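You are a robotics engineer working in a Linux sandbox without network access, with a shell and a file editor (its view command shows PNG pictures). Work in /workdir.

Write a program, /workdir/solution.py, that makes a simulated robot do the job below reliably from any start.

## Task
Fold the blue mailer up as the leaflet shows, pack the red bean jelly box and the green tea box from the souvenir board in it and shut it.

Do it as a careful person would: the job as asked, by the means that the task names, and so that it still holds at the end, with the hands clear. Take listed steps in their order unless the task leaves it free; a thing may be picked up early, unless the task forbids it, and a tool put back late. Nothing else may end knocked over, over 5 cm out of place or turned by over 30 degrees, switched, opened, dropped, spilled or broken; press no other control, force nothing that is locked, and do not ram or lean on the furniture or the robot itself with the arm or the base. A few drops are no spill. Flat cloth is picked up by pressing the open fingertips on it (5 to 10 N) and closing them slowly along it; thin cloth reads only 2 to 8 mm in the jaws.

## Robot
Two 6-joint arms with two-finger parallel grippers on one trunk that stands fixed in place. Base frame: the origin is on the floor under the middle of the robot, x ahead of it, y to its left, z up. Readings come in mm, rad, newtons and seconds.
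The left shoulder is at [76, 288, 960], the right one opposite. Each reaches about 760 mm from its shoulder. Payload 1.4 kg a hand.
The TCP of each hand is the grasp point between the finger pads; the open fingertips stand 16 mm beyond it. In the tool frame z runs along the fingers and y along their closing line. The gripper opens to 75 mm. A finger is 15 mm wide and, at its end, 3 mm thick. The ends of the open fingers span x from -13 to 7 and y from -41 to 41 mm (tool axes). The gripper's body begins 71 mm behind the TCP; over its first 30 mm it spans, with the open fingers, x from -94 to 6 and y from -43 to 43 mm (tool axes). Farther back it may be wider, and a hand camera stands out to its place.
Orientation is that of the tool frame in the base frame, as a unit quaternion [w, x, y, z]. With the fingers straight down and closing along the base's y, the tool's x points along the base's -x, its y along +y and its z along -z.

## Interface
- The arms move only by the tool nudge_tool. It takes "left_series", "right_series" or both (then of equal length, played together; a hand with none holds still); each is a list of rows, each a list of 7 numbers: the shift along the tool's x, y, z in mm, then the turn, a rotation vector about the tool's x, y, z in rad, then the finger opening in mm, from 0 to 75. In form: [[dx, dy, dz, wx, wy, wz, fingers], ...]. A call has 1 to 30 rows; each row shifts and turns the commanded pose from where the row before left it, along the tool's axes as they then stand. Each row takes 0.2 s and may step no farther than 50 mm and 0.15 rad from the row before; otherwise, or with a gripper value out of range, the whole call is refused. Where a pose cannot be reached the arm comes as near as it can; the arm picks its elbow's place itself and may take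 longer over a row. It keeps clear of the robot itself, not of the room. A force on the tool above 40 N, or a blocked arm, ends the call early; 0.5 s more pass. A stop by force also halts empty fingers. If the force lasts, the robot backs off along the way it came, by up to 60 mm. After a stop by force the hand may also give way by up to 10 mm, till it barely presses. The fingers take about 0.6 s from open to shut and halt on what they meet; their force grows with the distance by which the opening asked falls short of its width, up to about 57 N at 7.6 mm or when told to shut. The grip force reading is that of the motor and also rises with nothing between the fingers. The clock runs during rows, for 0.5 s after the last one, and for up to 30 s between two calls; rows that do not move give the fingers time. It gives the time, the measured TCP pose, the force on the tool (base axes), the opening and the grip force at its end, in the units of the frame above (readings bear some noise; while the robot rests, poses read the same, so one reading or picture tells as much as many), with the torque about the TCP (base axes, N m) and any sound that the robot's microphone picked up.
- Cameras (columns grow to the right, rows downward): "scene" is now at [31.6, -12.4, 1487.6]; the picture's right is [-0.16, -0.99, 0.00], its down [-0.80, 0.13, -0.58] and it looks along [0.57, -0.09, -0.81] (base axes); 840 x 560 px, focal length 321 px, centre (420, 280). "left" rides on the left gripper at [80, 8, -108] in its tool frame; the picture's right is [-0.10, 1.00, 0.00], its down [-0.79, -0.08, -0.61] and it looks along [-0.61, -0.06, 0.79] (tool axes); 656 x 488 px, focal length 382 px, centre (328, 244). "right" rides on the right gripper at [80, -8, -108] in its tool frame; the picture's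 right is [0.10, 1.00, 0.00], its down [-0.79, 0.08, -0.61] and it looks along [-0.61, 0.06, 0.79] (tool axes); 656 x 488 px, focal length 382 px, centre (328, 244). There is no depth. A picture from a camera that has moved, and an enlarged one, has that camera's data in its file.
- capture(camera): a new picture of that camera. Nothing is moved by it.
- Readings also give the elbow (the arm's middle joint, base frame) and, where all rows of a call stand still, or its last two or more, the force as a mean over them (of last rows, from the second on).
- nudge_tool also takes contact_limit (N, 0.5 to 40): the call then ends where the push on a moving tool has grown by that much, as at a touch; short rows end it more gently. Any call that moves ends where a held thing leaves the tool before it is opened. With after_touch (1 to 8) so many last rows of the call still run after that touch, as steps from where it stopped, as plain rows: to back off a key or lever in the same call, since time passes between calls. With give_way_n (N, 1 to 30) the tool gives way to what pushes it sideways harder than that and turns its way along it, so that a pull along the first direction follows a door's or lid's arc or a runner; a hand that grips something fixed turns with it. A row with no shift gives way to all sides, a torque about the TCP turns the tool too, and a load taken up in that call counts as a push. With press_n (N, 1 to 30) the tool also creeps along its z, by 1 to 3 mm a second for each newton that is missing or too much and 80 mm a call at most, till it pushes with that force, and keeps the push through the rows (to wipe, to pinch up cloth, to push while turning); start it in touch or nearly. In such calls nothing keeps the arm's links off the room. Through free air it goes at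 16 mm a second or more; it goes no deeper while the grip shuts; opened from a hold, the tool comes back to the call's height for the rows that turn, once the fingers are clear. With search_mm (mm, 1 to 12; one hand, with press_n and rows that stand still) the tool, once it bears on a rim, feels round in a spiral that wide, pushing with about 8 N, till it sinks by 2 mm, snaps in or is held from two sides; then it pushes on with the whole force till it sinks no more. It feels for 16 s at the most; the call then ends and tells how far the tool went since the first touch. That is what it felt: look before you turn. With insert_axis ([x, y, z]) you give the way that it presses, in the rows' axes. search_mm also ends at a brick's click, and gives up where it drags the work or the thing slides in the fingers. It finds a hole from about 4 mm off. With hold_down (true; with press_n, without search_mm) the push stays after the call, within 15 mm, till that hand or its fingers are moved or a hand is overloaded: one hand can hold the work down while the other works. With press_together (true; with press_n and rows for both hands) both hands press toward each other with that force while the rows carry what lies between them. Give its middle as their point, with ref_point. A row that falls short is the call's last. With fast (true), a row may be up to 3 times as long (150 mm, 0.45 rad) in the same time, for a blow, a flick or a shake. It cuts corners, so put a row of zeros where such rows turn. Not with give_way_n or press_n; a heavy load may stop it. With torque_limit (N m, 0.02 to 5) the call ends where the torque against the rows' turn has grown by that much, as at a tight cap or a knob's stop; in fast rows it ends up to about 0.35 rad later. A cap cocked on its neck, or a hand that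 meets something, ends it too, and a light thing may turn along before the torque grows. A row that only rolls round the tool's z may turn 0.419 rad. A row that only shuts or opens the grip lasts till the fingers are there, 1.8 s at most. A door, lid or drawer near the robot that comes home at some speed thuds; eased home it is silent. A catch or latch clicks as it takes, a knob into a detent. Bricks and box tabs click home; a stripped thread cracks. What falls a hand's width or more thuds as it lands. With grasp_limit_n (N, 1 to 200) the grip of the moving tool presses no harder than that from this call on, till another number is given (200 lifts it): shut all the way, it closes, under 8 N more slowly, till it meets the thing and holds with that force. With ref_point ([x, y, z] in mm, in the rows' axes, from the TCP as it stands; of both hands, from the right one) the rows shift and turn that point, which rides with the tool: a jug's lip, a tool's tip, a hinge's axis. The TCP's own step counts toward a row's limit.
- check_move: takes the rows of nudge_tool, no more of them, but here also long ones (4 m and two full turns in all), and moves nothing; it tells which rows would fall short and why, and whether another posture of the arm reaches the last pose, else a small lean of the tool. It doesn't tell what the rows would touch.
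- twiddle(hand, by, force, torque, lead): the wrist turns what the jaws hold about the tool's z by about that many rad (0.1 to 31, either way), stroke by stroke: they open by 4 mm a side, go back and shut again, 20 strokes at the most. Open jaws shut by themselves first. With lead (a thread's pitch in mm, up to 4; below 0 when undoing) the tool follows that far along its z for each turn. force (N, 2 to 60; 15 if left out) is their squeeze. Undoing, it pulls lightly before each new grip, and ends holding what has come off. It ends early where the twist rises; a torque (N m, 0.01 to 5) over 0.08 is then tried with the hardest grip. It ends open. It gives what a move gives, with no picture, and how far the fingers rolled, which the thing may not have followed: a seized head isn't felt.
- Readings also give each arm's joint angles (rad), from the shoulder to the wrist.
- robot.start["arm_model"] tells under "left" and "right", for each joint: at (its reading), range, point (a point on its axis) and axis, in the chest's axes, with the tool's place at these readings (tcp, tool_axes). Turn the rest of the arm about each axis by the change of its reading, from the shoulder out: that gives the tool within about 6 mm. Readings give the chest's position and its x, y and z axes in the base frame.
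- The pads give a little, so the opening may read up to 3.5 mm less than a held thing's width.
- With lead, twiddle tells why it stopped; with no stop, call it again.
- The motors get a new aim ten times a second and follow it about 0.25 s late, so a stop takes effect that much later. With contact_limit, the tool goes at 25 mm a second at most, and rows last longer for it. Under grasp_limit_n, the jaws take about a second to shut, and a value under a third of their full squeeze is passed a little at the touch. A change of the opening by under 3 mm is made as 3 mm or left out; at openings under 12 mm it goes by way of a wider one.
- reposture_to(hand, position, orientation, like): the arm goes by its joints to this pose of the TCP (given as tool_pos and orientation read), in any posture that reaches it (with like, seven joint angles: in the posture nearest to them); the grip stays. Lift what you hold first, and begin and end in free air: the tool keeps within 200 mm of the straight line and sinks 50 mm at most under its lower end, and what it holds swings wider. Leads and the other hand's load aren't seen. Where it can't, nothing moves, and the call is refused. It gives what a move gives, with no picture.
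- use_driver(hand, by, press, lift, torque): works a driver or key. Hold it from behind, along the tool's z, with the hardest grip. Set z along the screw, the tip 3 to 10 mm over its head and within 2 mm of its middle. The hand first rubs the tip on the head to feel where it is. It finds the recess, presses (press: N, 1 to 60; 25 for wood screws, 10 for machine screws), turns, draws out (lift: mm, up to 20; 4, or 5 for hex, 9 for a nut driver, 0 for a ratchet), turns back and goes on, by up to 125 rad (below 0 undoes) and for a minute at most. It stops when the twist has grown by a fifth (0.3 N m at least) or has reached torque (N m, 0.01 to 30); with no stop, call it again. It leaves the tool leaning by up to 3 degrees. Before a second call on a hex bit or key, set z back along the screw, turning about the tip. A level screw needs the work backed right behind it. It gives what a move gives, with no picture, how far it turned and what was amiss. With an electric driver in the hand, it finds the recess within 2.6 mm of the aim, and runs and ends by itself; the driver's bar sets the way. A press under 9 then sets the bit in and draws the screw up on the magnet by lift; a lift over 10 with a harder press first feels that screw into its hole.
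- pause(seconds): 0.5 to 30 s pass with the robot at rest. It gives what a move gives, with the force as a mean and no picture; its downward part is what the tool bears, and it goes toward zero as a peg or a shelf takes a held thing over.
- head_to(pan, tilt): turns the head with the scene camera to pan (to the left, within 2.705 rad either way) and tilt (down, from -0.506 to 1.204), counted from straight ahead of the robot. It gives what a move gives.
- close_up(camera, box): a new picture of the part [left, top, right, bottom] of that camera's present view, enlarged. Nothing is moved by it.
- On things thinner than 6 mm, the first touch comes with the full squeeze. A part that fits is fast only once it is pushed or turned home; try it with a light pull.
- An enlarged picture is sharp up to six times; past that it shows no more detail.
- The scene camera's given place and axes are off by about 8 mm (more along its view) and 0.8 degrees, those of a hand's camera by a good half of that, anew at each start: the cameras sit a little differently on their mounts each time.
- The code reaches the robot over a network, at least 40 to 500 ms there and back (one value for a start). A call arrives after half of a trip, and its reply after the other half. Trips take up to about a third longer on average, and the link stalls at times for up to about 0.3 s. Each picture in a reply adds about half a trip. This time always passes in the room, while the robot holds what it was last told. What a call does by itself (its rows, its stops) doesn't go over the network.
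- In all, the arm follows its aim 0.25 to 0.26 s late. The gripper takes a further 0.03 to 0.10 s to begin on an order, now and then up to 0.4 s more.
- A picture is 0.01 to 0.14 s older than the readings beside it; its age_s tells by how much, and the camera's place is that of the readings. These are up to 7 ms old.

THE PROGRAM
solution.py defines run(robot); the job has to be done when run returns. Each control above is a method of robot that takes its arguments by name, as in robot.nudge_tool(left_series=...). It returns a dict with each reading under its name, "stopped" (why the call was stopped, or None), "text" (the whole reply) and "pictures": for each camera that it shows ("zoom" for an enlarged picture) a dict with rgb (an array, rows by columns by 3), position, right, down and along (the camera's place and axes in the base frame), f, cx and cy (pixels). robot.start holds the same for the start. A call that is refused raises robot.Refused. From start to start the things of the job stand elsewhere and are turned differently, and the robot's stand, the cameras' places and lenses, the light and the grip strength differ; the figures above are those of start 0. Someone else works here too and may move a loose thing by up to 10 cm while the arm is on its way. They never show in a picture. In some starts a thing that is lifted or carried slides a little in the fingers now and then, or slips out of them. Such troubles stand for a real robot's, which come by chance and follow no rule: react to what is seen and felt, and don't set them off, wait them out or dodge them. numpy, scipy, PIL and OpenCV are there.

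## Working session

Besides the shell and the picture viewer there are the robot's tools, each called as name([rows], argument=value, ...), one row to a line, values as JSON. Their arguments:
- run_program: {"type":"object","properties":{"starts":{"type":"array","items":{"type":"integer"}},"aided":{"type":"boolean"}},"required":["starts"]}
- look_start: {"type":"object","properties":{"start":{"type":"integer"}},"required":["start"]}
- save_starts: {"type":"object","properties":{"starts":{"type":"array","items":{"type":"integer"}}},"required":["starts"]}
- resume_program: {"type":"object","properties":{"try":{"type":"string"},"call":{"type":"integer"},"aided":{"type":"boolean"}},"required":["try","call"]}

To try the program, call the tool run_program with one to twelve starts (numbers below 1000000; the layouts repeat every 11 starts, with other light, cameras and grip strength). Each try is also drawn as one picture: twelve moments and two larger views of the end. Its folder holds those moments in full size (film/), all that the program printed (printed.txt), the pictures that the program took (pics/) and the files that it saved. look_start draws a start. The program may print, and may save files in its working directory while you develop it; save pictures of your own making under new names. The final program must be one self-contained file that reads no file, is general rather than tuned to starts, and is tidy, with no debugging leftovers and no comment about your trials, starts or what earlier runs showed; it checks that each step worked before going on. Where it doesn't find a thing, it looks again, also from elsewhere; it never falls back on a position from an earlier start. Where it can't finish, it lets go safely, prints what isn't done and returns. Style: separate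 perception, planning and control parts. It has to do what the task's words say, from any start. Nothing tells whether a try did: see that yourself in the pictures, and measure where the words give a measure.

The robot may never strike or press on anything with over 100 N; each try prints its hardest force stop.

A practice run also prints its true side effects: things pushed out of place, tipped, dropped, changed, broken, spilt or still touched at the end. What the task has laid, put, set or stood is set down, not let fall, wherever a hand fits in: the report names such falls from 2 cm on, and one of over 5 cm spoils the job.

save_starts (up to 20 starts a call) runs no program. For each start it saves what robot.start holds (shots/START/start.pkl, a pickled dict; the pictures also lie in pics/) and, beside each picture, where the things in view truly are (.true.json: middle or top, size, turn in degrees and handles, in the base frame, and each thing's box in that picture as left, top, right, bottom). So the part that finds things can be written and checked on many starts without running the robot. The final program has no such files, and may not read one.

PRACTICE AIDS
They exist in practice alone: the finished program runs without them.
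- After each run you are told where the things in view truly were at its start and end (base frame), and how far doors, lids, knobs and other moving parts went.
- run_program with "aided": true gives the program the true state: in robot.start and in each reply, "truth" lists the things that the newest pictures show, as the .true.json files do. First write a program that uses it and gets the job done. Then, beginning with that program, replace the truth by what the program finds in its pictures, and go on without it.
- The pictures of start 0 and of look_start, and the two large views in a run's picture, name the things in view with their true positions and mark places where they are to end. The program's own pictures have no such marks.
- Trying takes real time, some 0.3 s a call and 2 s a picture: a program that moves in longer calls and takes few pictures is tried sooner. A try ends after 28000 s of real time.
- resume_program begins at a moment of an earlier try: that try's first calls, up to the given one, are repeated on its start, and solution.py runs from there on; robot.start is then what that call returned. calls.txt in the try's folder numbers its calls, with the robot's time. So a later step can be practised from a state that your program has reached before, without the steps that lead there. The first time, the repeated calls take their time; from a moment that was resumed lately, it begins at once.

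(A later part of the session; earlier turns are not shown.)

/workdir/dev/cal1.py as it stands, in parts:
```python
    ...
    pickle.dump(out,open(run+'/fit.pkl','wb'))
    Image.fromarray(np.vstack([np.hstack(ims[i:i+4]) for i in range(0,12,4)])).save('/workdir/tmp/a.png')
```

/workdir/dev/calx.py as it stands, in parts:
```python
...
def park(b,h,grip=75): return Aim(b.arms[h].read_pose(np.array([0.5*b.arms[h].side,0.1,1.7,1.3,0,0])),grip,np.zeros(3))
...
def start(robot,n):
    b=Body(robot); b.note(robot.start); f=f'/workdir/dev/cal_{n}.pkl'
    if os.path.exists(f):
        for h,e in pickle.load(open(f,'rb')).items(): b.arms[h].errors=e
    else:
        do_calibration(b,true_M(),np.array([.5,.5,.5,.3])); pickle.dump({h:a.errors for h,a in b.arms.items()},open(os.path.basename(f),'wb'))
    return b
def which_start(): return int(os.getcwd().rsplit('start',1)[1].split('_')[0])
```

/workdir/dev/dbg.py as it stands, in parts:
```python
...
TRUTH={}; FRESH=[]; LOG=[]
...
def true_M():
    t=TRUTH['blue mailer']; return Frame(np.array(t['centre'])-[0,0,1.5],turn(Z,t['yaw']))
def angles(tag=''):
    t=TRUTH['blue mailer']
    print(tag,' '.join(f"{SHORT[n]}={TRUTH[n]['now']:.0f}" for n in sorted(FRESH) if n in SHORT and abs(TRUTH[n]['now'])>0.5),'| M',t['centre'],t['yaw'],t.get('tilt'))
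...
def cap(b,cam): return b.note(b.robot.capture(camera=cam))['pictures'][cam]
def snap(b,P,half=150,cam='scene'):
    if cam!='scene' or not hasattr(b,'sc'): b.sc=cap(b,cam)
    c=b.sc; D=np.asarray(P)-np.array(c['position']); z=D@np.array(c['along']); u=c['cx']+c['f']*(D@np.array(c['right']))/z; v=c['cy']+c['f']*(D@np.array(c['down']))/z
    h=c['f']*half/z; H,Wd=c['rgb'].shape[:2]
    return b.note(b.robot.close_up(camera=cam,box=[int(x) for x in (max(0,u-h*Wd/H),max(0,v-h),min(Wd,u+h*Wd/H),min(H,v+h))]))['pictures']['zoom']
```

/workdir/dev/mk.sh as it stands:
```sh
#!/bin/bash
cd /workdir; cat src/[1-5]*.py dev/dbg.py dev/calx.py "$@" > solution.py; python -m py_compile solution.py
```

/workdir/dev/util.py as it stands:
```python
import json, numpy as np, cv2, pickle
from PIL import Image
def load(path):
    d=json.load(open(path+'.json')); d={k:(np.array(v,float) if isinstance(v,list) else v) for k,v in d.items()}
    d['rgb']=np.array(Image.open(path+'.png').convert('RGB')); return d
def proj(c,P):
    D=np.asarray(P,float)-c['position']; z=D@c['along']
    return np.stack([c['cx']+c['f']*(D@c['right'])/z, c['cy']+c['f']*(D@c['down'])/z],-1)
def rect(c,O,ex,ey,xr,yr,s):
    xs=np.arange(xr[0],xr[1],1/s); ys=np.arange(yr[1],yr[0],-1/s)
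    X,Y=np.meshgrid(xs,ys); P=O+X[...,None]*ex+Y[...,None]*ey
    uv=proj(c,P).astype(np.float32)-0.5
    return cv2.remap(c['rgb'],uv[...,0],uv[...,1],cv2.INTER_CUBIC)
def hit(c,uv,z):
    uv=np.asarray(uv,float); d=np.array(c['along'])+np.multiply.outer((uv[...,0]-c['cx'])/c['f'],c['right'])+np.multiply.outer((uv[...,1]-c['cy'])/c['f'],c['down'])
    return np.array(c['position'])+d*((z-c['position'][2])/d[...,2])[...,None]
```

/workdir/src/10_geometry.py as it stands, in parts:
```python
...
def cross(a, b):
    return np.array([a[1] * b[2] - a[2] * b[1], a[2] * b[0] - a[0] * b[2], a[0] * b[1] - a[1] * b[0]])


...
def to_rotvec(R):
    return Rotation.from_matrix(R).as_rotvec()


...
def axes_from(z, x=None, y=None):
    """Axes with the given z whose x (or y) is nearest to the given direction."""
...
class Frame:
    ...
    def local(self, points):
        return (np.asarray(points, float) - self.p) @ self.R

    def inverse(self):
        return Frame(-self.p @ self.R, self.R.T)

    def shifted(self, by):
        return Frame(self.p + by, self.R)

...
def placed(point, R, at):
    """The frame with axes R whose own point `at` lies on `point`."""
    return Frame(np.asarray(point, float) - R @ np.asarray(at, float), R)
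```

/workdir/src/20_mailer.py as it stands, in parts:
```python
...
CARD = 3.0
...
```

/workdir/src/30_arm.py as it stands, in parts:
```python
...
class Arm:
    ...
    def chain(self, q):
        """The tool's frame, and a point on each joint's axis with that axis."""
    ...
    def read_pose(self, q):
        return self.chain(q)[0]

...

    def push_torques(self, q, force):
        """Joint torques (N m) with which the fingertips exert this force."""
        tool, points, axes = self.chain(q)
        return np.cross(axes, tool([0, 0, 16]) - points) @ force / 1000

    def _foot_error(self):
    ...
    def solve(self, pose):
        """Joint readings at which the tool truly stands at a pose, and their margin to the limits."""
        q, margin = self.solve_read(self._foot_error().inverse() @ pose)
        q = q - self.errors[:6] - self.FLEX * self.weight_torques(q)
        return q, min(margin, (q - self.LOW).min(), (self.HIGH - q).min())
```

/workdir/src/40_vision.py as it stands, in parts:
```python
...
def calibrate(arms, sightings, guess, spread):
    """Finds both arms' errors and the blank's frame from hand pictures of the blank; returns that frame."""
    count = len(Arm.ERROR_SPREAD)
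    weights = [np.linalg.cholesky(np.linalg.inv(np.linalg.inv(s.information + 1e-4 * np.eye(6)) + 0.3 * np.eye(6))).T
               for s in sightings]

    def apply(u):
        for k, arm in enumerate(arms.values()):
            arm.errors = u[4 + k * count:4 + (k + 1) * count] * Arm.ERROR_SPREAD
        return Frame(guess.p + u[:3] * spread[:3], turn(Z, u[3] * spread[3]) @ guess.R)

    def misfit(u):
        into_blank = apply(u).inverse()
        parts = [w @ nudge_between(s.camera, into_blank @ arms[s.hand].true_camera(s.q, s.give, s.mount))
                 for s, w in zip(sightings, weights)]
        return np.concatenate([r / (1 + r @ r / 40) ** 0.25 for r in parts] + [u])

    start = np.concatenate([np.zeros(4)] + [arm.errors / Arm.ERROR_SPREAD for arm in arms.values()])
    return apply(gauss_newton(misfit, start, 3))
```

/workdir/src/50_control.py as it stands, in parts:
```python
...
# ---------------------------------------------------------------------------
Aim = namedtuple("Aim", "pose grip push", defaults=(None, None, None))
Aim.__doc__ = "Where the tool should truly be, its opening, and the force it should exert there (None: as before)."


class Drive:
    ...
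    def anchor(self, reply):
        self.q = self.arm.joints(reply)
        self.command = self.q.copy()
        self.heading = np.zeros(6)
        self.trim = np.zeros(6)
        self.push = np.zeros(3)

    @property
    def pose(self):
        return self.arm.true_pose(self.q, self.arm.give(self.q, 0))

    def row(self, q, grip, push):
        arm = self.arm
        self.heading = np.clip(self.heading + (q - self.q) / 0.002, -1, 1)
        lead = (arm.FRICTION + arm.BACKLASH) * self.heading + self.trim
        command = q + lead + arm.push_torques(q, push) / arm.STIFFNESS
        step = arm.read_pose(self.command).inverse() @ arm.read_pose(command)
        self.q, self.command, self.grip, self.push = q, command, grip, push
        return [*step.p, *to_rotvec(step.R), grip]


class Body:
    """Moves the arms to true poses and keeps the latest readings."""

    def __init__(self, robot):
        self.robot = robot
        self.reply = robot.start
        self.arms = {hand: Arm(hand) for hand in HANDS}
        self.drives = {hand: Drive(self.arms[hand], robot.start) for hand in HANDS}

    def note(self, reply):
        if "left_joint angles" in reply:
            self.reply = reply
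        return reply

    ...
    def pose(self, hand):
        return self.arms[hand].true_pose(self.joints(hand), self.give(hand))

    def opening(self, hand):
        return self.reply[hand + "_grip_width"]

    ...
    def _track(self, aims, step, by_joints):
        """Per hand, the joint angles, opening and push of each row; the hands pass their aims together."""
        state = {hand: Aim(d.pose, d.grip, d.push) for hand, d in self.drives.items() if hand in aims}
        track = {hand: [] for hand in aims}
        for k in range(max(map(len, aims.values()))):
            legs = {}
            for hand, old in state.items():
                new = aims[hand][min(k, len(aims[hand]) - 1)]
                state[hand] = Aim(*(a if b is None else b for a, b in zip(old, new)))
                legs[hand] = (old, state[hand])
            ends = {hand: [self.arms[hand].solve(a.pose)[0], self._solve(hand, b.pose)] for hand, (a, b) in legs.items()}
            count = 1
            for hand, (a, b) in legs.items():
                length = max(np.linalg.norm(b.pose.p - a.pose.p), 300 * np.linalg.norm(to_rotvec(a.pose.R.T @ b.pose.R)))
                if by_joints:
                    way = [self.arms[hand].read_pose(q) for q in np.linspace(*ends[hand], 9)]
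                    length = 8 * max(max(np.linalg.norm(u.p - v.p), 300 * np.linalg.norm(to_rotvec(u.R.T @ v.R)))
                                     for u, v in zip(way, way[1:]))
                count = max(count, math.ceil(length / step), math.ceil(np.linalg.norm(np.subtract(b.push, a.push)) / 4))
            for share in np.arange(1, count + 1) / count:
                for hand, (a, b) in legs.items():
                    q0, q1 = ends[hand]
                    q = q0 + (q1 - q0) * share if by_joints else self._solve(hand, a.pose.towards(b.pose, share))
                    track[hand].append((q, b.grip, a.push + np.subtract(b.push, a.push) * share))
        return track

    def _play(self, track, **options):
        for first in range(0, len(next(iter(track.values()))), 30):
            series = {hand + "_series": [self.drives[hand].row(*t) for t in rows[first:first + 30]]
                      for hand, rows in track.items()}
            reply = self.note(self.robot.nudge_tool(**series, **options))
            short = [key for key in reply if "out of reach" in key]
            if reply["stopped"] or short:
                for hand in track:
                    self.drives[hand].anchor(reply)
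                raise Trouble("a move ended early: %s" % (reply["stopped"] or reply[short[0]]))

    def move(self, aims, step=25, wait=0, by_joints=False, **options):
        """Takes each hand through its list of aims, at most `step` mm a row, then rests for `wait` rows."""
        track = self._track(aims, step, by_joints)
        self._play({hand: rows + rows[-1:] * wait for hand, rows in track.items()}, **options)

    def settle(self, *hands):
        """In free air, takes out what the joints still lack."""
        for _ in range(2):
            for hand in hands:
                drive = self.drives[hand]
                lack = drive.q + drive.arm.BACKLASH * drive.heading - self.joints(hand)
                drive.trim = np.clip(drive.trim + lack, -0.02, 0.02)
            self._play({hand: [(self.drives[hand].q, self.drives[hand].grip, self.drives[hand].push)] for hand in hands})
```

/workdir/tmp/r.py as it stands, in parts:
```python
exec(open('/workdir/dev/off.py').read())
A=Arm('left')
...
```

run_program(starts=[0], aided=true)

```text
start 0: the program ran to its end; ended at 82 s after 50 calls; force stops 0; side effects: none; picture: runs/016_start0/film.png
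truly, at the start (base frame, mm): blue mailer middle [442.0, 122.0, 744.0], turned -74.0 degrees; red bean jelly box middle [491.0, -261.0, 760.0], turned -116.0 degrees; blue mailer inside top [446.0, 123.0, 746.0], turned -74.0 degrees; green tea box middle [579.0, -303.0, 759.0], turned -116.0 degrees; blue mailer front wall middle [357.0, 97.0, 744.0], turned to 0.0 degrees (shut 90.0, open 0.0); blue mailer right front ear middle [390.0, -13.0, 744.0], turned to -0.0 degrees (shut 90.0, open 0.0); blue mailer left front ear middle [326.0, 208.0, 744.0], turned to -0.0 degrees (shut 90.0, open 0.0); blue mailer right outer wall middle [477.0, 1.0, 744.0], turned to -0.0 degrees (shut 90.0, open 0.0); blue mailer left outer wall middle [407.0, 243.0, 744.0], turned to -0.0 degrees (shut 90.0, open 0.0); blue mailer right wall top middle [487.0, -33.0, 744.0], turned to 0.0 degrees (shut 90.0, open 0.0); blue mailer left wall top middle [397.0, 277.0, 744.0], turned to 0.0 degrees (shut 90.0, open 0.0); blue mailer back wall middle [528.0, 147.0, 744.0], turned to -0.0 degrees (shut 90.0, open 0.0); blue mailer right inner wall middle [497.0, -67.0, 744.0], turned to 0.0 degrees (shut 90.0, open 0.0); blue mailer left inner wall middle [387.0, 311.0, 744.0], turned to 0.0 degrees (shut 90.0, open 0.0); blue mailer right back ear middle [558.0, 36.0, 744.0], turned to 0.0 degrees (shut 90.0, open 0.0); blue mailer left back ear middle [494.0, 257.0, 744.0], turned to 0.0 degrees (shut 90.0, open 0.0)
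truly, at the end (base frame, mm): blue mailer middle [419.0, 117.0, 744.0], turned -72.0 degrees; red bean jelly box middle [491.0, -261.0, 760.0], turned -116.0 degrees; blue mailer inside top [423.0, 118.0, 746.0], turned -72.0 degrees; green tea box middle [579.0, -303.0, 759.0], turned -116.0 degrees; blue mailer front wall middle [335.0, 89.0, 747.0], turned to 4.3 degrees (shut 90.0, open 0.0); blue mailer left outer wall middle [379.0, 236.0, 744.0], turned to 0.0 degrees (shut 90.0, open 0.0); blue mailer left front ear middle [300.0, 198.0, 747.0], turned to 0.0 degrees (shut 90.0, open 0.0); blue mailer back wall middle [504.0, 145.0, 744.0], turned to -0.3 degrees (shut 90.0, open 0.0); blue mailer left wall top middle [368.0, 270.0, 744.0], turned to -0.0 degrees (shut 90.0, open 0.0); blue mailer left back ear middle [466.0, 253.0, 744.0], turned to 0.0 degrees (shut 90.0, open 0.0); blue mailer left inner wall middle [357.0, 304.0, 744.0], turned to -0.0 degrees (shut 90.0, open 0.0); blue mailer right front ear middle [372.0, -20.0, 747.0], turned to 0.0 degrees (shut 90.0, open 0.0); blue mailer right outer wall middle [459.0, -3.0, 744.0], turned to 0.0 degrees (shut 90.0, open 0.0); blue mailer right back ear middle [538.0, 35.0, 744.0], turned to 0.0 degrees (shut 90.0, open 0.0); blue mailer right wall top middle [470.0, -37.0, 744.0], turned to -0.0 degrees (shut 90.0, open 0.0); blue mailer lid middle [587.0, 172.0, 744.0], turned to 0.2 degrees (shut 90.0, open 0.0)
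truly, parts that move: blue mailer front wall turns from 90 (shut) to 0 (open) degrees: 0 at the start, 0 to 19.4 on the way, 4.3 at the end; blue mailer right front ear turns from 90 (shut) to 0 (open) degrees: -0 at the start, -0 to -0 on the way, 0 at the end; blue mailer left front ear turns from 90 (shut) to 0 (open) degrees: -0 at the start, -0 to -0 on the way, 0 at the end; blue mailer right outer wall turns from 90 (shut) to 0 (open) degrees: -0 at the start, -0 to 0.1 on the way, 0 at the end; blue mailer left outer wall turns from 90 (shut) to 0 (open) degrees: -0 at the start, -0 to 0.2 on the way, 0 at the end; blue mailer right wall top turns from 90 (shut) to 0 (open) degrees: 0 at the start, 0 to 0 on the way, -0 at the end; blue mailer left wall top turns from 90 (shut) to 0 (open) degrees: 0 at the start, 0 to 0 on the way, -0 at the end; blue mailer back wall turns from 90 (shut) to 0 (open) degrees: -0 at the start, -0.4 to -0 on the way, -0.3 at the end
down [-45.  -49.    1.8] [ -45.1 -123.6   -4.1] tilt -4.5 74.8 [ 0.5 -1.7 16.4] 0.0 [442.0, 122.0, 744.0] 0
grip [-44.2 -52.1   1.2] [ -44.5 -122.    -3.9] tilt -4.2 70.0 [-1.  -5.  14.6] 0.6 [442.0, 122.0, 744.0] 0
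0 [-43.6 -51.7   2. ] [ -43.8 -121.3    1.8] tilt -0.2 69.6 [-2.2 -5.1 13.3] 5.2 [442.0, 122.0, 744.0] 0
4 [-44.4 -52.1   1.7] [ -44.7 -121.6    6.3] tilt 3.8 69.6 [ 1.5 -4.1 15.5] 9.4 [442.0, 122.0, 744.0] 0
8 [-44.  -51.4   2. ] [ -44.3 -120.    11.2] tilt 7.6 69.2 [-0.9 -4.7 14.1] 13.7 [442.0, 122.0, 744.0] 0
12 [-43.9 -51.7   2.3] [ -44.2 -119.3   16.4] tilt 11.8 69.0 [-1.6 -4.8 13.6] 18.3 [442.0, 122.0, 744.0] 0
16 [-44.  -51.6   2.4] [ -44.3 -117.7   21.3] tilt 15.9 68.8 [-1.3 -5.8 13.3] 19.4 [442.0, 122.0, 744.0] 0
20 [-44.  -51.4   2.2] [ -44.4 -114.8   25.7] tilt 20.3 67.6 [-1.  -4.  12.9] 5.0 [442.0, 122.0, 744.0] 0
25 [-44.1 -51.    2.8] [ -44.5 -112.    31.9] tilt 25.5 67.6 [-2.  -4.3 12.5] 5.0 [442.0, 122.0, 744.0] 0
29 [-43.9 -50.9   2.7] [ -44.1 -110.    35.6] tilt 29.2 67.6 [-1.2 -2.4 11. ] 5.0 [442.0, 122.0, 744.0] 0
g62 [-44.  -52.    2.4] [ -44.4 -106.    32.9] tilt 29.4 62.0 [-1.5 -2.2 13. ] 5.0 [441.0, 122.0, 744.0] 0
g56 [-43.8 -53.    3. ] [ -43.9 -103.    27.5] tilt 26.1 55.6 [ 2.7  3.6 10.8] 5.0 [441.0, 122.0, 744.0] 0
g50 [-44.2 -54.    2.4] [-44.2 -99.9  22.3] tilt 23.5 50.0 [ 4.2  4.1 11.4] 5.0 [440.0, 122.0, 744.0] 0
g40 [-43.6 -56.1   2.6] [-43.6 -93.8  14.6] tilt 17.6 39.6 [ 2.6  3.9 12. ] 5.0 [439.0, 121.0, 744.0] 0
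g30 [-44.2 -56.9   2.4] [-44.  -85.8   8.8] tilt 12.4 29.6 [ 2.7  2.6 12.4] 5.0 [439.0, 121.0, 744.0] 0
g20 [-44.3 -57.2   2.4] [-44.2 -77.3   4.8] tilt 7.0 20.2 [ 5.3  3.5 11.6] 5.0 [438.0, 121.0, 744.0] 0
g10 [-43.2 -59.7   1.9] [-43.2 -69.9   2.2] tilt 2.0 10.2 [ 3.7  2.5 13.4] 2.9 [437.0, 121.0, 744.0] 0
g0 [-43.6 -64.4   1.7] [-43.6 -64.4   1.7] tilt 2.5 0.0 [-0.5 -4.1 15.3] 2.1 [439.0, 121.0, 745.0] 0
open [-43.3 -16.2   3.5] [-42.9 -90.8   3.6] tilt 0.1 74.6 [ 1.9  0.8 -0.8] 4.2 [419.0, 117.0, 744.0] 0
rel [-41.1 -12.7 103.9] [-40.7 -87.2 103. ] tilt -0.7 74.6 [-0.  -1.2 -3.6] 4.3 [419.0, 117.0, 744.0] 0
later [-41.1 -12.7 103.9] [-40.7 -87.2 103. ] tilt -0.7 74.6 [-0.  -0.5 -1.9] 4.3 [419.0, 117.0, 744.0] 0
```

```bash
cd /workdir
cat > dev/top.py <<'E'
import sys; sys.path.insert(0,'/workdir/dev')
from util import *
ims=[]
for s in range(11):
    S=pickle.load(open(f'/workdir/shots/{s}/start.pkl','rb')); c=S['pictures']['scene']; c={k:(np.array(v) if isinstance(v,(list,tuple)) else v) for k,v in c.items()}
    k=0.3; im=rect(c,np.array([0,0,742.]),np.array([0,-1.,0]),np.array([1.,0,0]),(-750,650),(100,1000),k).copy()
    P=lambda x,y:(int((750-y)*k),int((1000-x)*k))
    for y,col in ((300,(255,255,255)),(-300,(255,0,0))):
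        for r in (480,620): cv2.circle(im,P(60,y),int(r*k),col,1)
    cv2.line(im,P(100,0),P(1000,0),(0,255,0),1); cv2.putText(im,str(s),(5,25),0,1,(255,255,0),2); ims.append(im)
ims.append(ims[0]*0)
Image.fromarray(np.vstack([np.hstack(ims[i:i+3]) for i in range(0,12,3)])).save('/workdir/tmp/a.png')
E
python dev/top.py
```

```text
(no output)
```

View /workdir/tmp/a.png

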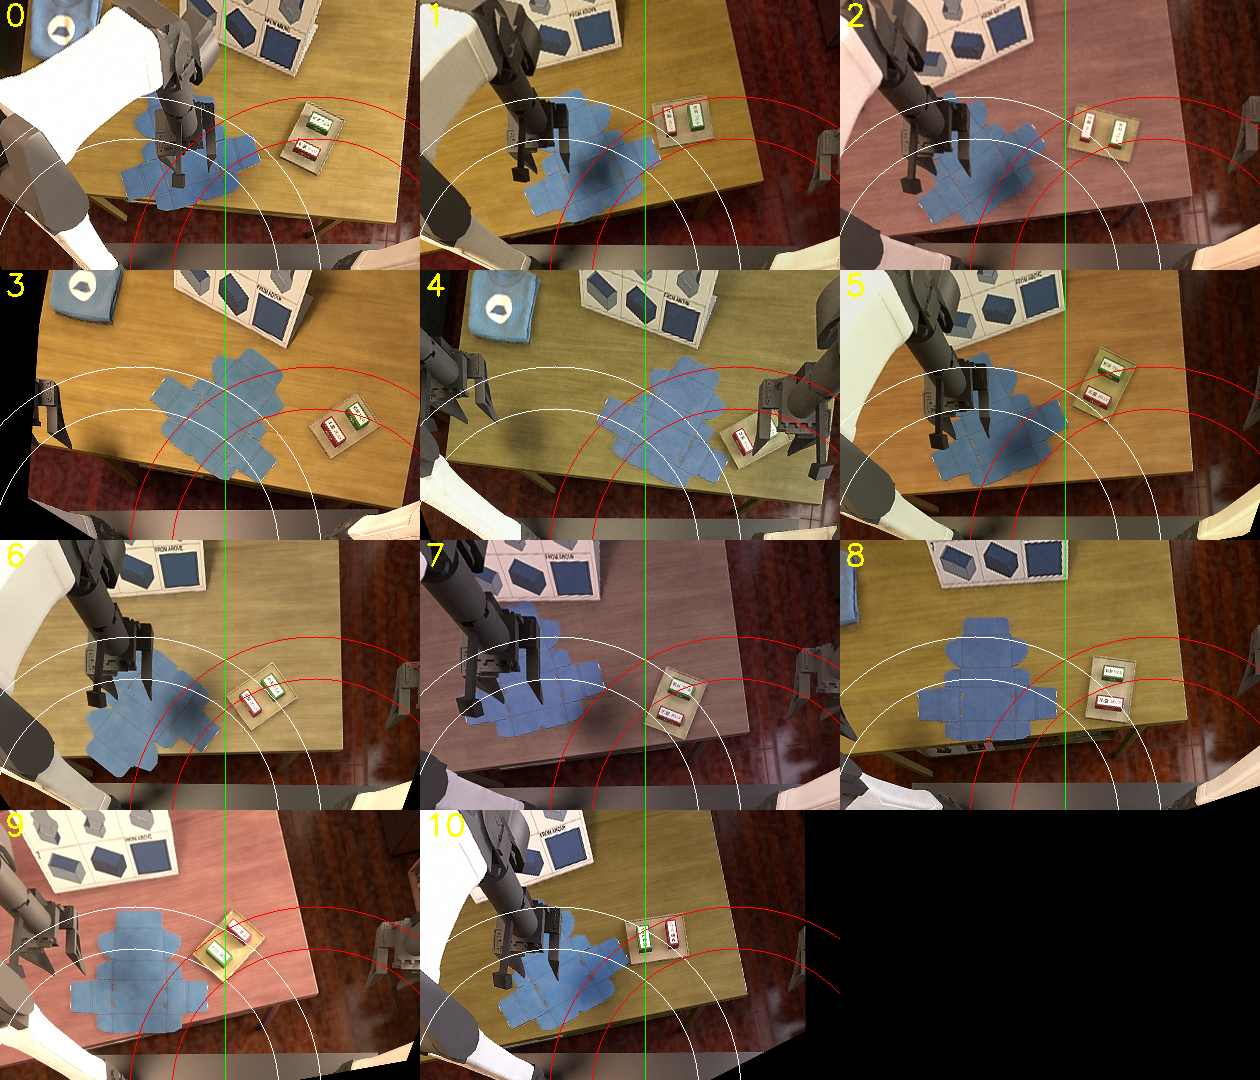

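```bash
cd /workdir; python - <<'E'
s=open('src/30_arm.py').read()
s=s.replace('''    def push_torques(self, q, force):
        """Joint torques (N m) with which the fingertips exert this force."""
        tool, points, axes = self.chain(q)
        return np.cross(axes, tool([0, 0, 16]) - points) @ force / 1000
''','''    def push_torques(self, q, force, at):
        """Joint torques (N m) with which the tool's point `at` exerts this force."""
        tool, points, axes = self.chain(q)
        return np.cross(axes, tool(at) - points) @ force / 1000
''')
open('src/30_arm.py','w').write(s)
s=open('src/50_control.py').read()
s=s.replace('''Aim = namedtuple("Aim", "pose grip push", defaults=(None, None, None))
Aim.__doc__ = "Where the tool should truly be, its opening, and the force it should exert there (None: as before)."
''','''TIP = np.array([0, 0, 16.0])
NO_PUSH = np.zeros(3)

# Where the tool should truly be, its opening, and the force that its point `at` should exert (None: as before).
Aim = namedtuple("Aim", "pose grip push at", defaults=(None, None, None, None))
''')
s=s.replace("        self.push = np.zeros(3)\n","        self.push, self.at = NO_PUSH, TIP\n")
s=s.replace("def row(self, q, grip, push):","def row(self, q, grip, push, at):").replace("arm.push_torques(q, push)","arm.push_torques(q, push, at)")
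s=s.replace("self.q, self.command, self.grip, self.push = q, command, grip, push","self.q, self.command, self.grip, self.push, self.at = q, command, grip, push, at")
s=s.replace("Aim(d.pose, d.grip, d.push)","Aim(d.pose, d.grip, d.push, d.at)").replace("np.subtract(b.push, a.push) * share))","np.subtract(b.push, a.push) * share, b.at))")
s=s.replace("            self._play({hand: [(self.drives[hand].q, self.drives[hand].grip, self.drives[hand].push)] for hand in hands})","            self._play({hand: [(d.q, d.grip, d.push, d.at)] for hand, d in self.drives.items() if hand in hands})")
open('src/50_control.py','w').write(s)
E
cat > dev/e8.py <<'E'
def edge_roll(b,h,M,hinge,out,L,d,xdir,top,name,gap=3,press=22,N=12):
    out=M.R@np.array(out,float); P=M([*hinge,CARD])-out*d; xd=M.R@np.array(xdir,float)
    R=lambda t: axes_from(out*math.sin(math.radians(t))-Z*math.cos(math.radians(t)),x=xd)
    sg=-np.sign(R(0)[:,1]@out); at=lambda g:np.array([0,sg*(g/2+1.5),16])
    def rep(tag):
        cap(b,h); g=b.opening(h); T=b.pose(h); A=M.local(T([0,sg*g/2,16])); B=M.local(T([0,-sg*g/2,16])); o=M.R.T@out; H=np.array([*hinge,0])
        print(f"{tag} in {(A-H)@o:.1f},{A[2]:.1f} out {(B-H)@o:.1f},{B[2]:.1f} g={g}/{b.reply[h+'_grasp_force']} Fz={b.reply[h+'_force'][2]}",[TRUTH[n]['now'] for n in name])
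    g0=min(75,L+gap+d+0.5); P0=P+out*(L+gap+d-g0-1.5)
    b.move({h:[Aim(placed(P0+Z*50,R(-2),at(g0)),g0,NO_PUSH)]},by_joints=True)
    b.move({h:[Aim(placed(P0+Z*7,R(-2),at(g0)))]},step=12); b.settle(h)
    b.move({h:[Aim(placed(P0,R(-2.3),at(g0)),g0,-Z*2,at(g0)),Aim(None,g0,-Z*press)]},step=3,wait=1); rep('down')
    g=L+d-2
    b.move({h:[Aim(placed(P-out*1.5,R(-2.3),at(g+2)),g)]},wait=2); rep('grip')
    b.move({h:[Aim(None,0)]},wait=2,grasp_limit_n=N); rep('lim')
    t=-2
    while t<top:
        t=min(top,t+(6 if t<20 else 12)); g=b.opening(h); pose=placed(P-out*1.5,R(t),at(g))
        if b.arms[h].solve(pose)[1]<0.06: break
        b.move({h:[Aim(pose,0)]},step=6); rep(t)
        if b.opening(h)<L-8: break
    T=b.drives[h].pose
    b.move({h:[Aim(T,75,NO_PUSH)]},grasp_limit_n=200)
    b.move({h:[Aim(T.shifted(-T.R[:,2]*25+Z*10)),Aim(T.shifted(-T.R[:,2]*25+Z*70))]},step=10); rep('rel')
def run(robot):
    b=start(robot,which_start()); M=true_M()
    b.note(robot.head_to(pan=0.3,tilt=1.05))
    edge_roll(b,'left',M,(-99,56.5),(0,1,0),62.9,6,(1,0,0),60,['back wall','left back ear']); M=true_M()
    edge_roll(b,'left',M,(-55,-56.5),(0,-1,0),65.5,4.5,(-1,0,0),45,['front wall']); M=true_M()
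    edge_roll(b,'left',M,(-164.9,0),(-1,0,0),63.6,4,(0,-1,0),45,['left outer wall','left wall top','left inner wall'])
    b.move({'left':[park(b,'left')]},by_joints=True); snap(b,M([0,0,30]),250); angles()
E
dev/mk.sh dev/e8.py
```

```text
(no output)
```

run_program(starts=[1], aided=true)

```text
start 1: the program crashed; ended at 34 s after 20 calls; force stops 0; side effects: none; picture: runs/017_start1/film.png
truly, at the start (base frame, mm): blue mailer middle [415.0, 178.0, 748.0], turned -67.0 degrees; red bean jelly box middle [588.0, -74.0, 762.0], turned -170.0 degrees; blue mailer inside top [418.0, 179.0, 749.0], turned -67.0 degrees; green tea box middle [604.0, -161.0, 762.0], turned -170.0 degrees; blue mailer left front ear middle [289.0, 249.0, 748.0], turned to -0.0 degrees (shut 90.0, open 0.0); blue mailer left outer wall middle [365.0, 294.0, 748.0], turned to -0.0 degrees (shut 90.0, open 0.0); blue mailer front wall middle [333.0, 143.0, 748.0], turned to 0.0 degrees (shut 90.0, open 0.0); blue mailer left wall top middle [351.0, 326.0, 748.0], turned to 0.0 degrees (shut 90.0, open 0.0); blue mailer left inner wall middle [337.0, 359.0, 748.0], turned to 0.0 degrees (shut 90.0, open 0.0); blue mailer left back ear middle [450.0, 318.0, 748.0], turned to 0.0 degrees (shut 90.0, open 0.0); blue mailer back wall middle [497.0, 213.0, 748.0], turned to -0.0 degrees (shut 90.0, open 0.0); blue mailer right front ear middle [380.0, 38.0, 748.0], turned to -0.0 degrees (shut 90.0, open 0.0); blue mailer right outer wall middle [465.0, 62.0, 748.0], turned to -0.0 degrees (shut 90.0, open 0.0); blue mailer left lid wing middle [535.0, 345.0, 748.0], turned to 0.0 degrees (shut 90.0, open 0.0); blue mailer right back ear middle [541.0,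 107.0, 748.0], turned to 0.0 degrees (shut 90.0, open 0.0); blue mailer right wall top middle [479.0, 29.0, 748.0], turned to 0.0 degrees (shut 90.0, open 0.0)
truly, at the end (base frame, mm): blue mailer middle [415.0, 178.0, 748.0], turned -67.0 degrees; red bean jelly box middle [588.0, -74.0, 762.0], turned -170.0 degrees; blue mailer inside top [418.0, 179.0, 749.0], turned -67.0 degrees; green tea box middle [604.0, -161.0, 762.0], turned -170.0 degrees; blue mailer left back ear middle [450.0, 318.0, 748.0], turned to 0.0 degrees (shut 90.0, open 0.0); blue mailer left inner wall middle [337.0, 359.0, 748.0], turned to 0.0 degrees (shut 90.0, open 0.0); blue mailer left wall top middle [351.0, 326.0, 748.0], turned to 0.0 degrees (shut 90.0, open 0.0); blue mailer left outer wall middle [365.0, 294.0, 748.0], turned to -0.0 degrees (shut 90.0, open 0.0); blue mailer left lid wing middle [535.0, 345.0, 748.0], turned to 0.0 degrees (shut 90.0, open 0.0); blue mailer back wall middle [497.0, 213.0, 748.0], turned to -0.0 degrees (shut 90.0, open 0.0); blue mailer left front ear middle [289.0, 249.0, 748.0], turned to -0.0 degrees (shut 90.0, open 0.0); blue mailer lid middle [577.0, 248.0, 748.0], turned to -0.0 degrees (shut 90.0, open 0.0); blue mailer tuck flap middle [654.0, 281.0, 748.0], turned to -0.0 degrees (shut 90.0, open 0.0); blue mailer front wall middle [333.0, 143.0, 748.0], turned to 0.0 degrees (shut 90.0, open 0.0); blue mailer right back ear middle [541.0, 107.0, 748.0], turned to 0.0 degrees (shut 90.0, open 0.0); blue mailer right lid wing middle [619.0, 151.0, 748.0], turned to 0.0 degrees (shut 90.0, open 0.0)
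truly, parts that move: blue mailer left front ear turns from 90 (shut) to 0 (open) degrees: -0 at the start, -0 to -0 on the way, -0 at the end; blue mailer left outer wall turns from 90 (shut) to 0 (open) degrees: -0 at the start, -0 to -0 on the way, -0 at the end; blue mailer front wall turns from 90 (shut) to 0 (open) degrees: 0 at the start, 0 to 0 on the way, 0 at the end; blue mailer left wall top turns from 90 (shut) to 0 (open) degrees: 0 at the start, 0 to 0 on the way, 0 at the end; blue mailer left inner wall turns from 90 (shut) to 0 (open) degrees: 0 at the start, 0 to 0 on the way, 0 at the end; blue mailer left back ear turns from 90 (shut) to 0 (open) degrees: 0 at the start, 0 to 0 on the way, 0 at the end; blue mailer back wall turns from 90 (shut) to 0 (open) degrees: -0 at the start, -0 to -0 on the way, -0 at the end; blue mailer right front ear turns from 90 (shut) to 0 (open) degrees: -0 at the start, -0 to -0 on the way, -0 at the end
l 0 [-1.5  6.8  5.6  4.6 20.2  7.5] 0.95 track [-2.8 -0.9  0.4]
l 1 [ 11.8   4.9  -1.7   4.1 -10.4  -6.2] 0.96 track [-3.7  2.9 -2.1]
l 2 [-8.6 -0.1 -0.3  0.7  2.4  6.1] 0.98 track [-1.5 -0.2  0.6]
l 3 [ 0.8 -1.6  0.4  0.4  0.6  0.8] 0.93 track [ 0.4 -1.6 -0.8]
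l 4 [ 0.5 -1.4 -0.9 -0.1 -1.1 -0.4] 0.93 track [-0.5 -0.7 -0. ]
l 5 [-1.2 -1.1  0.   1.5 -3.9 -1.5] 0.97 track [-1.3 -0.5  0. ]
l 6 [ 0.2 -0.9 -0.  -0.5  2.5  0.9] 0.86 track [-0.7  0.2  0. ]
l 7 [-0.1 -3.  -1.5  0.9  0.1  0. ] 0.92 track [-0.3 -0.  -0.5]
l 8 [-0.8 -0.8  0.8  1.9 -2.   0.5] 0.92 track [-1.2  0.1  0. ]
Traceback (most recent call last):
  File "solution.py", line 640, in run
    b=start(robot,which_start()); M=true_M()
  File "solution.py", line 613, in start
    do_calibration(b,true_M(),np.array([.5,.5,.5,.3])); pickle.dump({h:a.errors for h,a in b.arms.items()},open(os.path.basename(f),'wb'))
    ~~~~~~~~~~~~~~^^^^^^^^^^^^^^^^^^^^^^^^^^^^^^^^^^^^
  File "solution.py", line 600, in do_calibration
    b.move({h:[Aim(pose,75)]},step=35,by_joints=True,wait=1)
    ~~~~~~^^^^^^^^^^^^^^^^^^^^^^^^^^^^^^^^^^^^^^^^^^^^^^^^^^
  File "solution.py", line 528, in move
    self._play({hand: rows + rows[-1:] * wait for hand, rows in track.items()}, **options)
    ~~~~~~~~~~^^^^^^^^^^^^^^^^^^^^^^^^^^^^^^^^^^^^^^^^^^^^^^^^^^^^^^^^^^^^^^^^^^^^^^^^^^^^
  File "solution.py", line 518, in _play
    reply = self.note(self.robot.nudge_tool(**series, **options))
                      ~~~~~~~~~~~~~~~~~~~~~^^^^^^^^^^^^^^^^^^^^^
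Refused: row 1 steps farther than a row can; nothing moved
```

```bash
cd /workdir; python - <<'E'
s=open('src/50_control.py').read()
a=s.index("    def row(self"); b=s.index("class Body")
s=s[:a]+'''    def lead(self, q, grip, push, at):
        """The joint command under which the arm comes to q and exerts the push."""
        arm = self.arm
        self.heading = np.clip(self.heading + (q - self.q) / 0.002, -1, 1)
        self.q, self.grip, self.push, self.at = q, grip, push, at
        return q + (arm.FRICTION + arm.BACKLASH) * self.heading + self.trim + arm.push_torques(q, push, at) / arm.STIFFNESS

    def rows_needed(self, command):
        step = self.arm.read_pose(self.command).inverse() @ self.arm.read_pose(command)
        return max(1, math.ceil(np.linalg.norm(step.p) / 46), math.ceil(np.linalg.norm(to_rotvec(step.R)) / 0.14))

    def rows_to(self, command, count):
        poses = [self.arm.read_pose(q) for q in np.linspace(self.command, command, count + 1)]
        self.command = command
        steps = [a.inverse() @ b for a, b in zip(poses, poses[1:])]
        return [[*step.p, *to_rotvec(step.R), self.grip] for step in steps]


'''+s[b:]
a=s.index("    def _play"); b=s.index("            short = ")
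s=s[:a]+'''    def _play(self, track, **options):
        rows = {hand: [] for hand in track}
        for states in zip(*track.values()):
            commands = {hand: self.drives[hand].lead(*state) for hand, state in zip(track, states)}
            count = max(self.drives[hand].rows_needed(command) for hand, command in commands.items())
            for hand, command in commands.items():
                rows[hand] += self.drives[hand].rows_to(command, count)
        for first in range(0, max(map(len, rows.values())), 30):
            series = {hand + "_series": rows[hand][first:first + 30] for hand in rows}
            reply = self.note(self.robot.nudge_tool(**series, **options))
'''+s[b:]
open('src/50_control.py','w').write(s)
E
sed -i "s/            print(h\[0\],k,nudge_between.*$/            if share<0.7: print('cal',h[0],k,nudge_between(c0,cam),round(share,2))/" dev/calx.py; dev/mk.sh dev/e8.py; sed -n 95,125p src/50_control.py
```

```text
                if by_joints:
                    way = [self.arms[hand].read_pose(q) for q in np.linspace(*ends[hand], 9)]
                    length = 8 * max(max(np.linalg.norm(u.p - v.p), 300 * np.linalg.norm(to_rotvec(u.R.T @ v.R)))
                                     for u, v in zip(way, way[1:]))
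                count = max(count, math.ceil(length / step), math.ceil(np.linalg.norm(np.subtract(b.push, a.push)) / 4))
            for share in np.arange(1, count + 1) / count:
                for hand, (a, b) in legs.items():
                    q0, q1 = ends[hand]
                    q = q0 + (q1 - q0) * share if by_joints else self._solve(hand, a.pose.towards(b.pose, share))
                    track[hand].append((q, b.grip, a.push + np.subtract(b.push, a.push) * share, b.at))
        return track

    def _play(self, track, **options):
        rows = {hand: [] for hand in track}
        for states in zip(*track.values()):
            commands = {hand: self.drives[hand].lead(*state) for hand, state in zip(track, states)}
            count = max(self.drives[hand].rows_needed(command) for hand, command in commands.items())
            for hand, command in commands.items():
                rows[hand] += self.drives[hand].rows_to(command, count)
        for first in range(0, max(map(len, rows.values())), 30):
            series = {hand + "_series": rows[hand][first:first + 30] for hand in rows}
            reply = self.note(self.robot.nudge_tool(**series, **options))
            short = [key for key in reply if "out of reach" in key]
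            if reply["stopped"] or short:
                for hand in track:
                    self.drives[hand].anchor(reply)
                raise Trouble("a move ended early: %s" % (reply["stopped"] or reply[short[0]]))

    def move(self, aims, step=25, wait=0, by_joints=False, **options):
        """Takes each hand through its list of aims, at most `step` mm a row, then rests for `wait` rows."""
        track = self._track(aims, step, by_joints)
```

run_program(starts=[1], aided=true)

```text
start 1: the program ran to its end; ended at 173 s after 107 calls; force stops 0; side effects: none; picture: runs/018_start1/film.png
truly, at the start (base frame, mm): blue mailer middle [415.0, 178.0, 748.0], turned -67.0 degrees; red bean jelly box middle [588.0, -74.0, 762.0], turned -170.0 degrees; blue mailer inside top [418.0, 179.0, 749.0], turned -67.0 degrees; green tea box middle [604.0, -161.0, 762.0], turned -170.0 degrees; blue mailer left front ear middle [289.0, 249.0, 748.0], turned to -0.0 degrees (shut 90.0, open 0.0); blue mailer left outer wall middle [365.0, 294.0, 748.0], turned to -0.0 degrees (shut 90.0, open 0.0); blue mailer front wall middle [333.0, 143.0, 748.0], turned to 0.0 degrees (shut 90.0, open 0.0); blue mailer left wall top middle [351.0, 326.0, 748.0], turned to 0.0 degrees (shut 90.0, open 0.0); blue mailer left inner wall middle [337.0, 359.0, 748.0], turned to 0.0 degrees (shut 90.0, open 0.0); blue mailer left back ear middle [450.0, 318.0, 748.0], turned to 0.0 degrees (shut 90.0, open 0.0); blue mailer back wall middle [497.0, 213.0, 748.0], turned to -0.0 degrees (shut 90.0, open 0.0); blue mailer right front ear middle [380.0, 38.0, 748.0], turned to -0.0 degrees (shut 90.0, open 0.0); blue mailer right outer wall middle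 [465.0, 62.0, 748.0], turned to -0.0 degrees (shut 90.0, open 0.0); blue mailer left lid wing middle [535.0, 345.0, 748.0], turned to 0.0 degrees (shut 90.0, open 0.0); blue mailer right back ear middle [541.0, 107.0, 748.0], turned to 0.0 degrees (shut 90.0, open 0.0); blue mailer right wall top middle [479.0, 29.0, 748.0], turned to 0.0 degrees (shut 90.0, open 0.0)
truly, at the end (base frame, mm): blue mailer middle [414.0, 177.0, 748.0], turned -66.0 degrees; red bean jelly box middle [588.0, -74.0, 762.0], turned -170.0 degrees; blue mailer inside top [417.0, 178.0, 750.0], turned -66.0 degrees; green tea box middle [604.0, -161.0, 762.0], turned -170.0 degrees; blue mailer left inner wall middle [335.0, 356.0, 759.0], turned to 19.6 degrees (shut 90.0, open 0.0); blue mailer left wall top middle [349.0, 325.0, 748.0], turned to -0.5 degrees (shut 90.0, open 0.0); blue mailer left outer wall middle [363.0, 292.0, 748.0], turned to 0.0 degrees (shut 90.0, open 0.0); blue mailer left front ear middle [287.0, 247.0, 748.0], turned to 0.0 degrees (shut 90.0, open 0.0); blue mailer left back ear middle [448.0, 317.0, 749.0], turned to 1.2 degrees (shut 90.0, open 0.0); blue mailer left lid wing middle [533.0, 345.0, 748.0], turned to -0.0 degrees (shut 90.0, open 0.0); blue mailer front wall middle [332.0, 141.0, 748.0], turned to 0.0 degrees (shut 90.0, open 0.0); blue mailer back wall middle [495.0, 213.0, 748.0], turned to 0.1 degrees (shut 90.0, open 0.0); blue mailer lid middle [575.0, 248.0, 748.0], turned to -0.1 degrees (shut 90.0, open 0.0)
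truly, parts that move: blue mailer left front ear turns from 90 (shut) to 0 (open) degrees: -0 at the start, -0 to -0 on the way, 0 at the end; blue mailer left outer wall turns from 90 (shut) to 0 (open) degrees: -0 at the start, -0.1 to -0 on the way, 0 at the end; blue mailer front wall turns from 90 (shut) to 0 (open) degrees: 0 at the start, 0 to 0.1 on the way, 0 at the end; blue mailer left wall top turns from 90 (shut) to 0 (open) degrees: 0 at the start, -0.5 to 7.1 on the way, -0.5 at the end; blue mailer left inner wall turns from 90 (shut) to 0 (open) degrees: 0 at the start, 0 to 47.5 on the way, 19.6 at the end; blue mailer left back ear turns from 90 (shut) to 0 (open) degrees: 0 at the start, 0 to 1.2 on the way, 1.2 at the end; blue mailer back wall turns from 90 (shut) to 0 (open) degrees: -0 at the start, -0 to 6.5 on the way, 0.1 at the end; blue mailer right front ear turns from 90 (shut) to 0 (open) degrees: -0 at the start, -0 to -0 on the way, 0 at the end
down in -9.5,-0.3 out 62.0,-4.0 g=71.6/0.0 Fz=20.7 [-0.0, 0.0]
grip in -5.6,-0.7 out 61.3,-3.7 g=67.0/2.4 Fz=15.6 [0.0, 0.0]
lim in -5.7,-1.2 out 60.6,-4.0 g=66.4/14.4 Fz=17.3 [0.1, 0.0]
4 in -5.8,-0.7 out 60.3,3.2 g=66.2/12.5 Fz=16.1 [6.5, 0.4]
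10 in -1.4,-0.6 out 58.2,10.0 g=60.5/0.1 Fz=18.4 [0.5, 1.2]
16 in 1.3,-0.2 out 25.5,6.0 g=25.0/0.1 Fz=19.4 [0.4, 1.2]
rel in -16.9,96.2 out 55.1,117.5 g=75.1/0.1 Fz=-2.6 [0.2, 1.2]
down in -1.1,-0.3 out 74.0,-3.0 g=75.1/0.1 Fz=20.0 [0.0]
grip in -0.4,-0.4 out 69.3,-3.1 g=69.8/10.4 Fz=20.0 [0.1]
lim in -0.7,0.1 out 69.1,-2.7 g=69.8/9.5 Fz=19.2 [0.1]
4 in 3.4,0.3 out 51.0,2.8 g=47.7/1.5 Fz=15.2 [0.0]
rel in -9.1,100.6 out 65.8,105.5 g=75.1/0.1 Fz=-2.5 [0.0]
down in -1.9,-0.2 out 68.8,-2.3 g=70.7/0.0 Fz=20.1 [-0.0, 0.0, 0.0]
grip in -1.1,-0.3 out 65.1,-2.4 g=66.2/2.9 Fz=20.1 [-0.0, 0.1, 0.0]
lim in -1.1,0.2 out 64.4,-2.0 g=65.5/12.2 Fz=18.3 [-0.1, 0.1, 0.0]
4 in -1.5,0.6 out 63.6,5.8 g=65.3/11.2 Fz=16.9 [-0.0, 0.3, 6.8]
10 in -1.8,0.8 out 62.3,12.8 g=65.2/10.4 Fz=18.2 [-0.1, 2.6, 11.0]
16 in -2.0,1.2 out 60.3,19.6 g=65.0/10.3 Fz=17.3 [-0.1, 5.8, 13.8]
22 in -2.7,1.4 out 56.9,26.4 g=64.6/8.4 Fz=17.6 [-0.1, 7.1, 19.3]
34 in 0.5,2.2 out 48.9,35.9 g=59.0/8.7 Fz=15.6 [-0.1, 2.0, 35.4]
45 in -0.3,1.9 out 39.9,45.0 g=59.0/8.7 Fz=15.1 [-0.1, 2.0, 47.5]
rel in -32.5,86.0 out 21.1,138.6 g=75.1/0.1 Fz=-3.6 [0.0, -0.5, 19.6]
 bearL=1 innerL=20 | M [414.0, 177.0, 748.0] -66.0 0
```

```bash
cd /workdir; cp runs/018_start1/cal_1.pkl dev/; python - <<'E'
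s=open('dev/e8.py').read()
s=s[:s.index('def run')]
s=s.replace("""    b.move({h:[Aim(None,0)]},wait=2,grasp_limit_n=N); rep('lim')
    t=-2
""","""    b.move({h:[Aim(None,0)]},wait=2,grasp_limit_n=N)
    for t in (-1.8,-1.2):
        b.move({h:[Aim(placed(P-out*1.5,R(t),at(b.opening(h))),0)]},wait=3); rep('lim')
    t=-2
""").replace("(6 if t<20 else 12)","(4 if t<20 else 12)")
s+='''
def pinch_turn(b,h,M,hinge,out,xdir,a0,a1,name,deep=20,press=6,hold=0):
    out=M.R@np.array(out,float); P=M([*hinge,1.5]); xd=M.R@np.array(xdir,float)
    u=lambda a: out*math.cos(math.radians(a))+Z*math.sin(math.radians(a))
    T=lambda a,r: placed(P+u(a)*r,axes_from(-u(a),x=xd),TIP)
    b.move({h:[Aim(T(a0,80).shifted(Z*30),16,NO_PUSH,TIP)]},by_joints=True); b.move({h:[Aim(T(a0,80)),Aim(T(a0,deep))]},step=12)
    b.move({h:[Aim(None,0)]},wait=2,grasp_limit_n=200)
    b.move({h:[Aim(T(a,deep),0,-Z*press) for a in np.linspace(a0,a1,8)]},step=20,wait=2); cap(b,h); got=[TRUTH[n]['now'] for n in name]; tl=TRUTH['blue mailer'].get('tilt')
    if hold: b.note(b.robot.pause(seconds=hold))
    b.move({h:[Aim(T(a1-15,deep+8),40,NO_PUSH)]},wait=2); b.move({h:[Aim(T(a1-15,90)),Aim(T(a1-15,90).shifted(Z*30))]},wait=2); cap(b,h); r=[TRUTH[n]['now'] for n in name]
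    b.note(b.robot.pause(seconds=10)); cap(b,h)
    print('turn',a0,a1,'got',got,'tilt',tl,'rest',r,[TRUTH[n]['now'] for n in name]); return TRUTH[name[0]]['now']
def run(robot):
    b=start(robot,which_start()); M=true_M()
    b.note(robot.head_to(pan=0.3,tilt=1.05))
    edge_roll(b,'left',M,(-89.7,-76),(-1,0,0),53,5,(0,-1,0),60,['left front ear'],press=15,N=8)
    a=TRUTH['left front ear']['now']
    for a1 in (75,90,105,120,135,150):
        a=pinch_turn(b,'left',true_M(),(-89.7,-85),(-1,0,0),(0,-1,0),max(a,32),a1,['left front ear','front wall'],deep=25)
'''
open('dev/e9.py','w').write(s)
E
dev/mk.sh dev/e9.py
```

```text
(no output)
```

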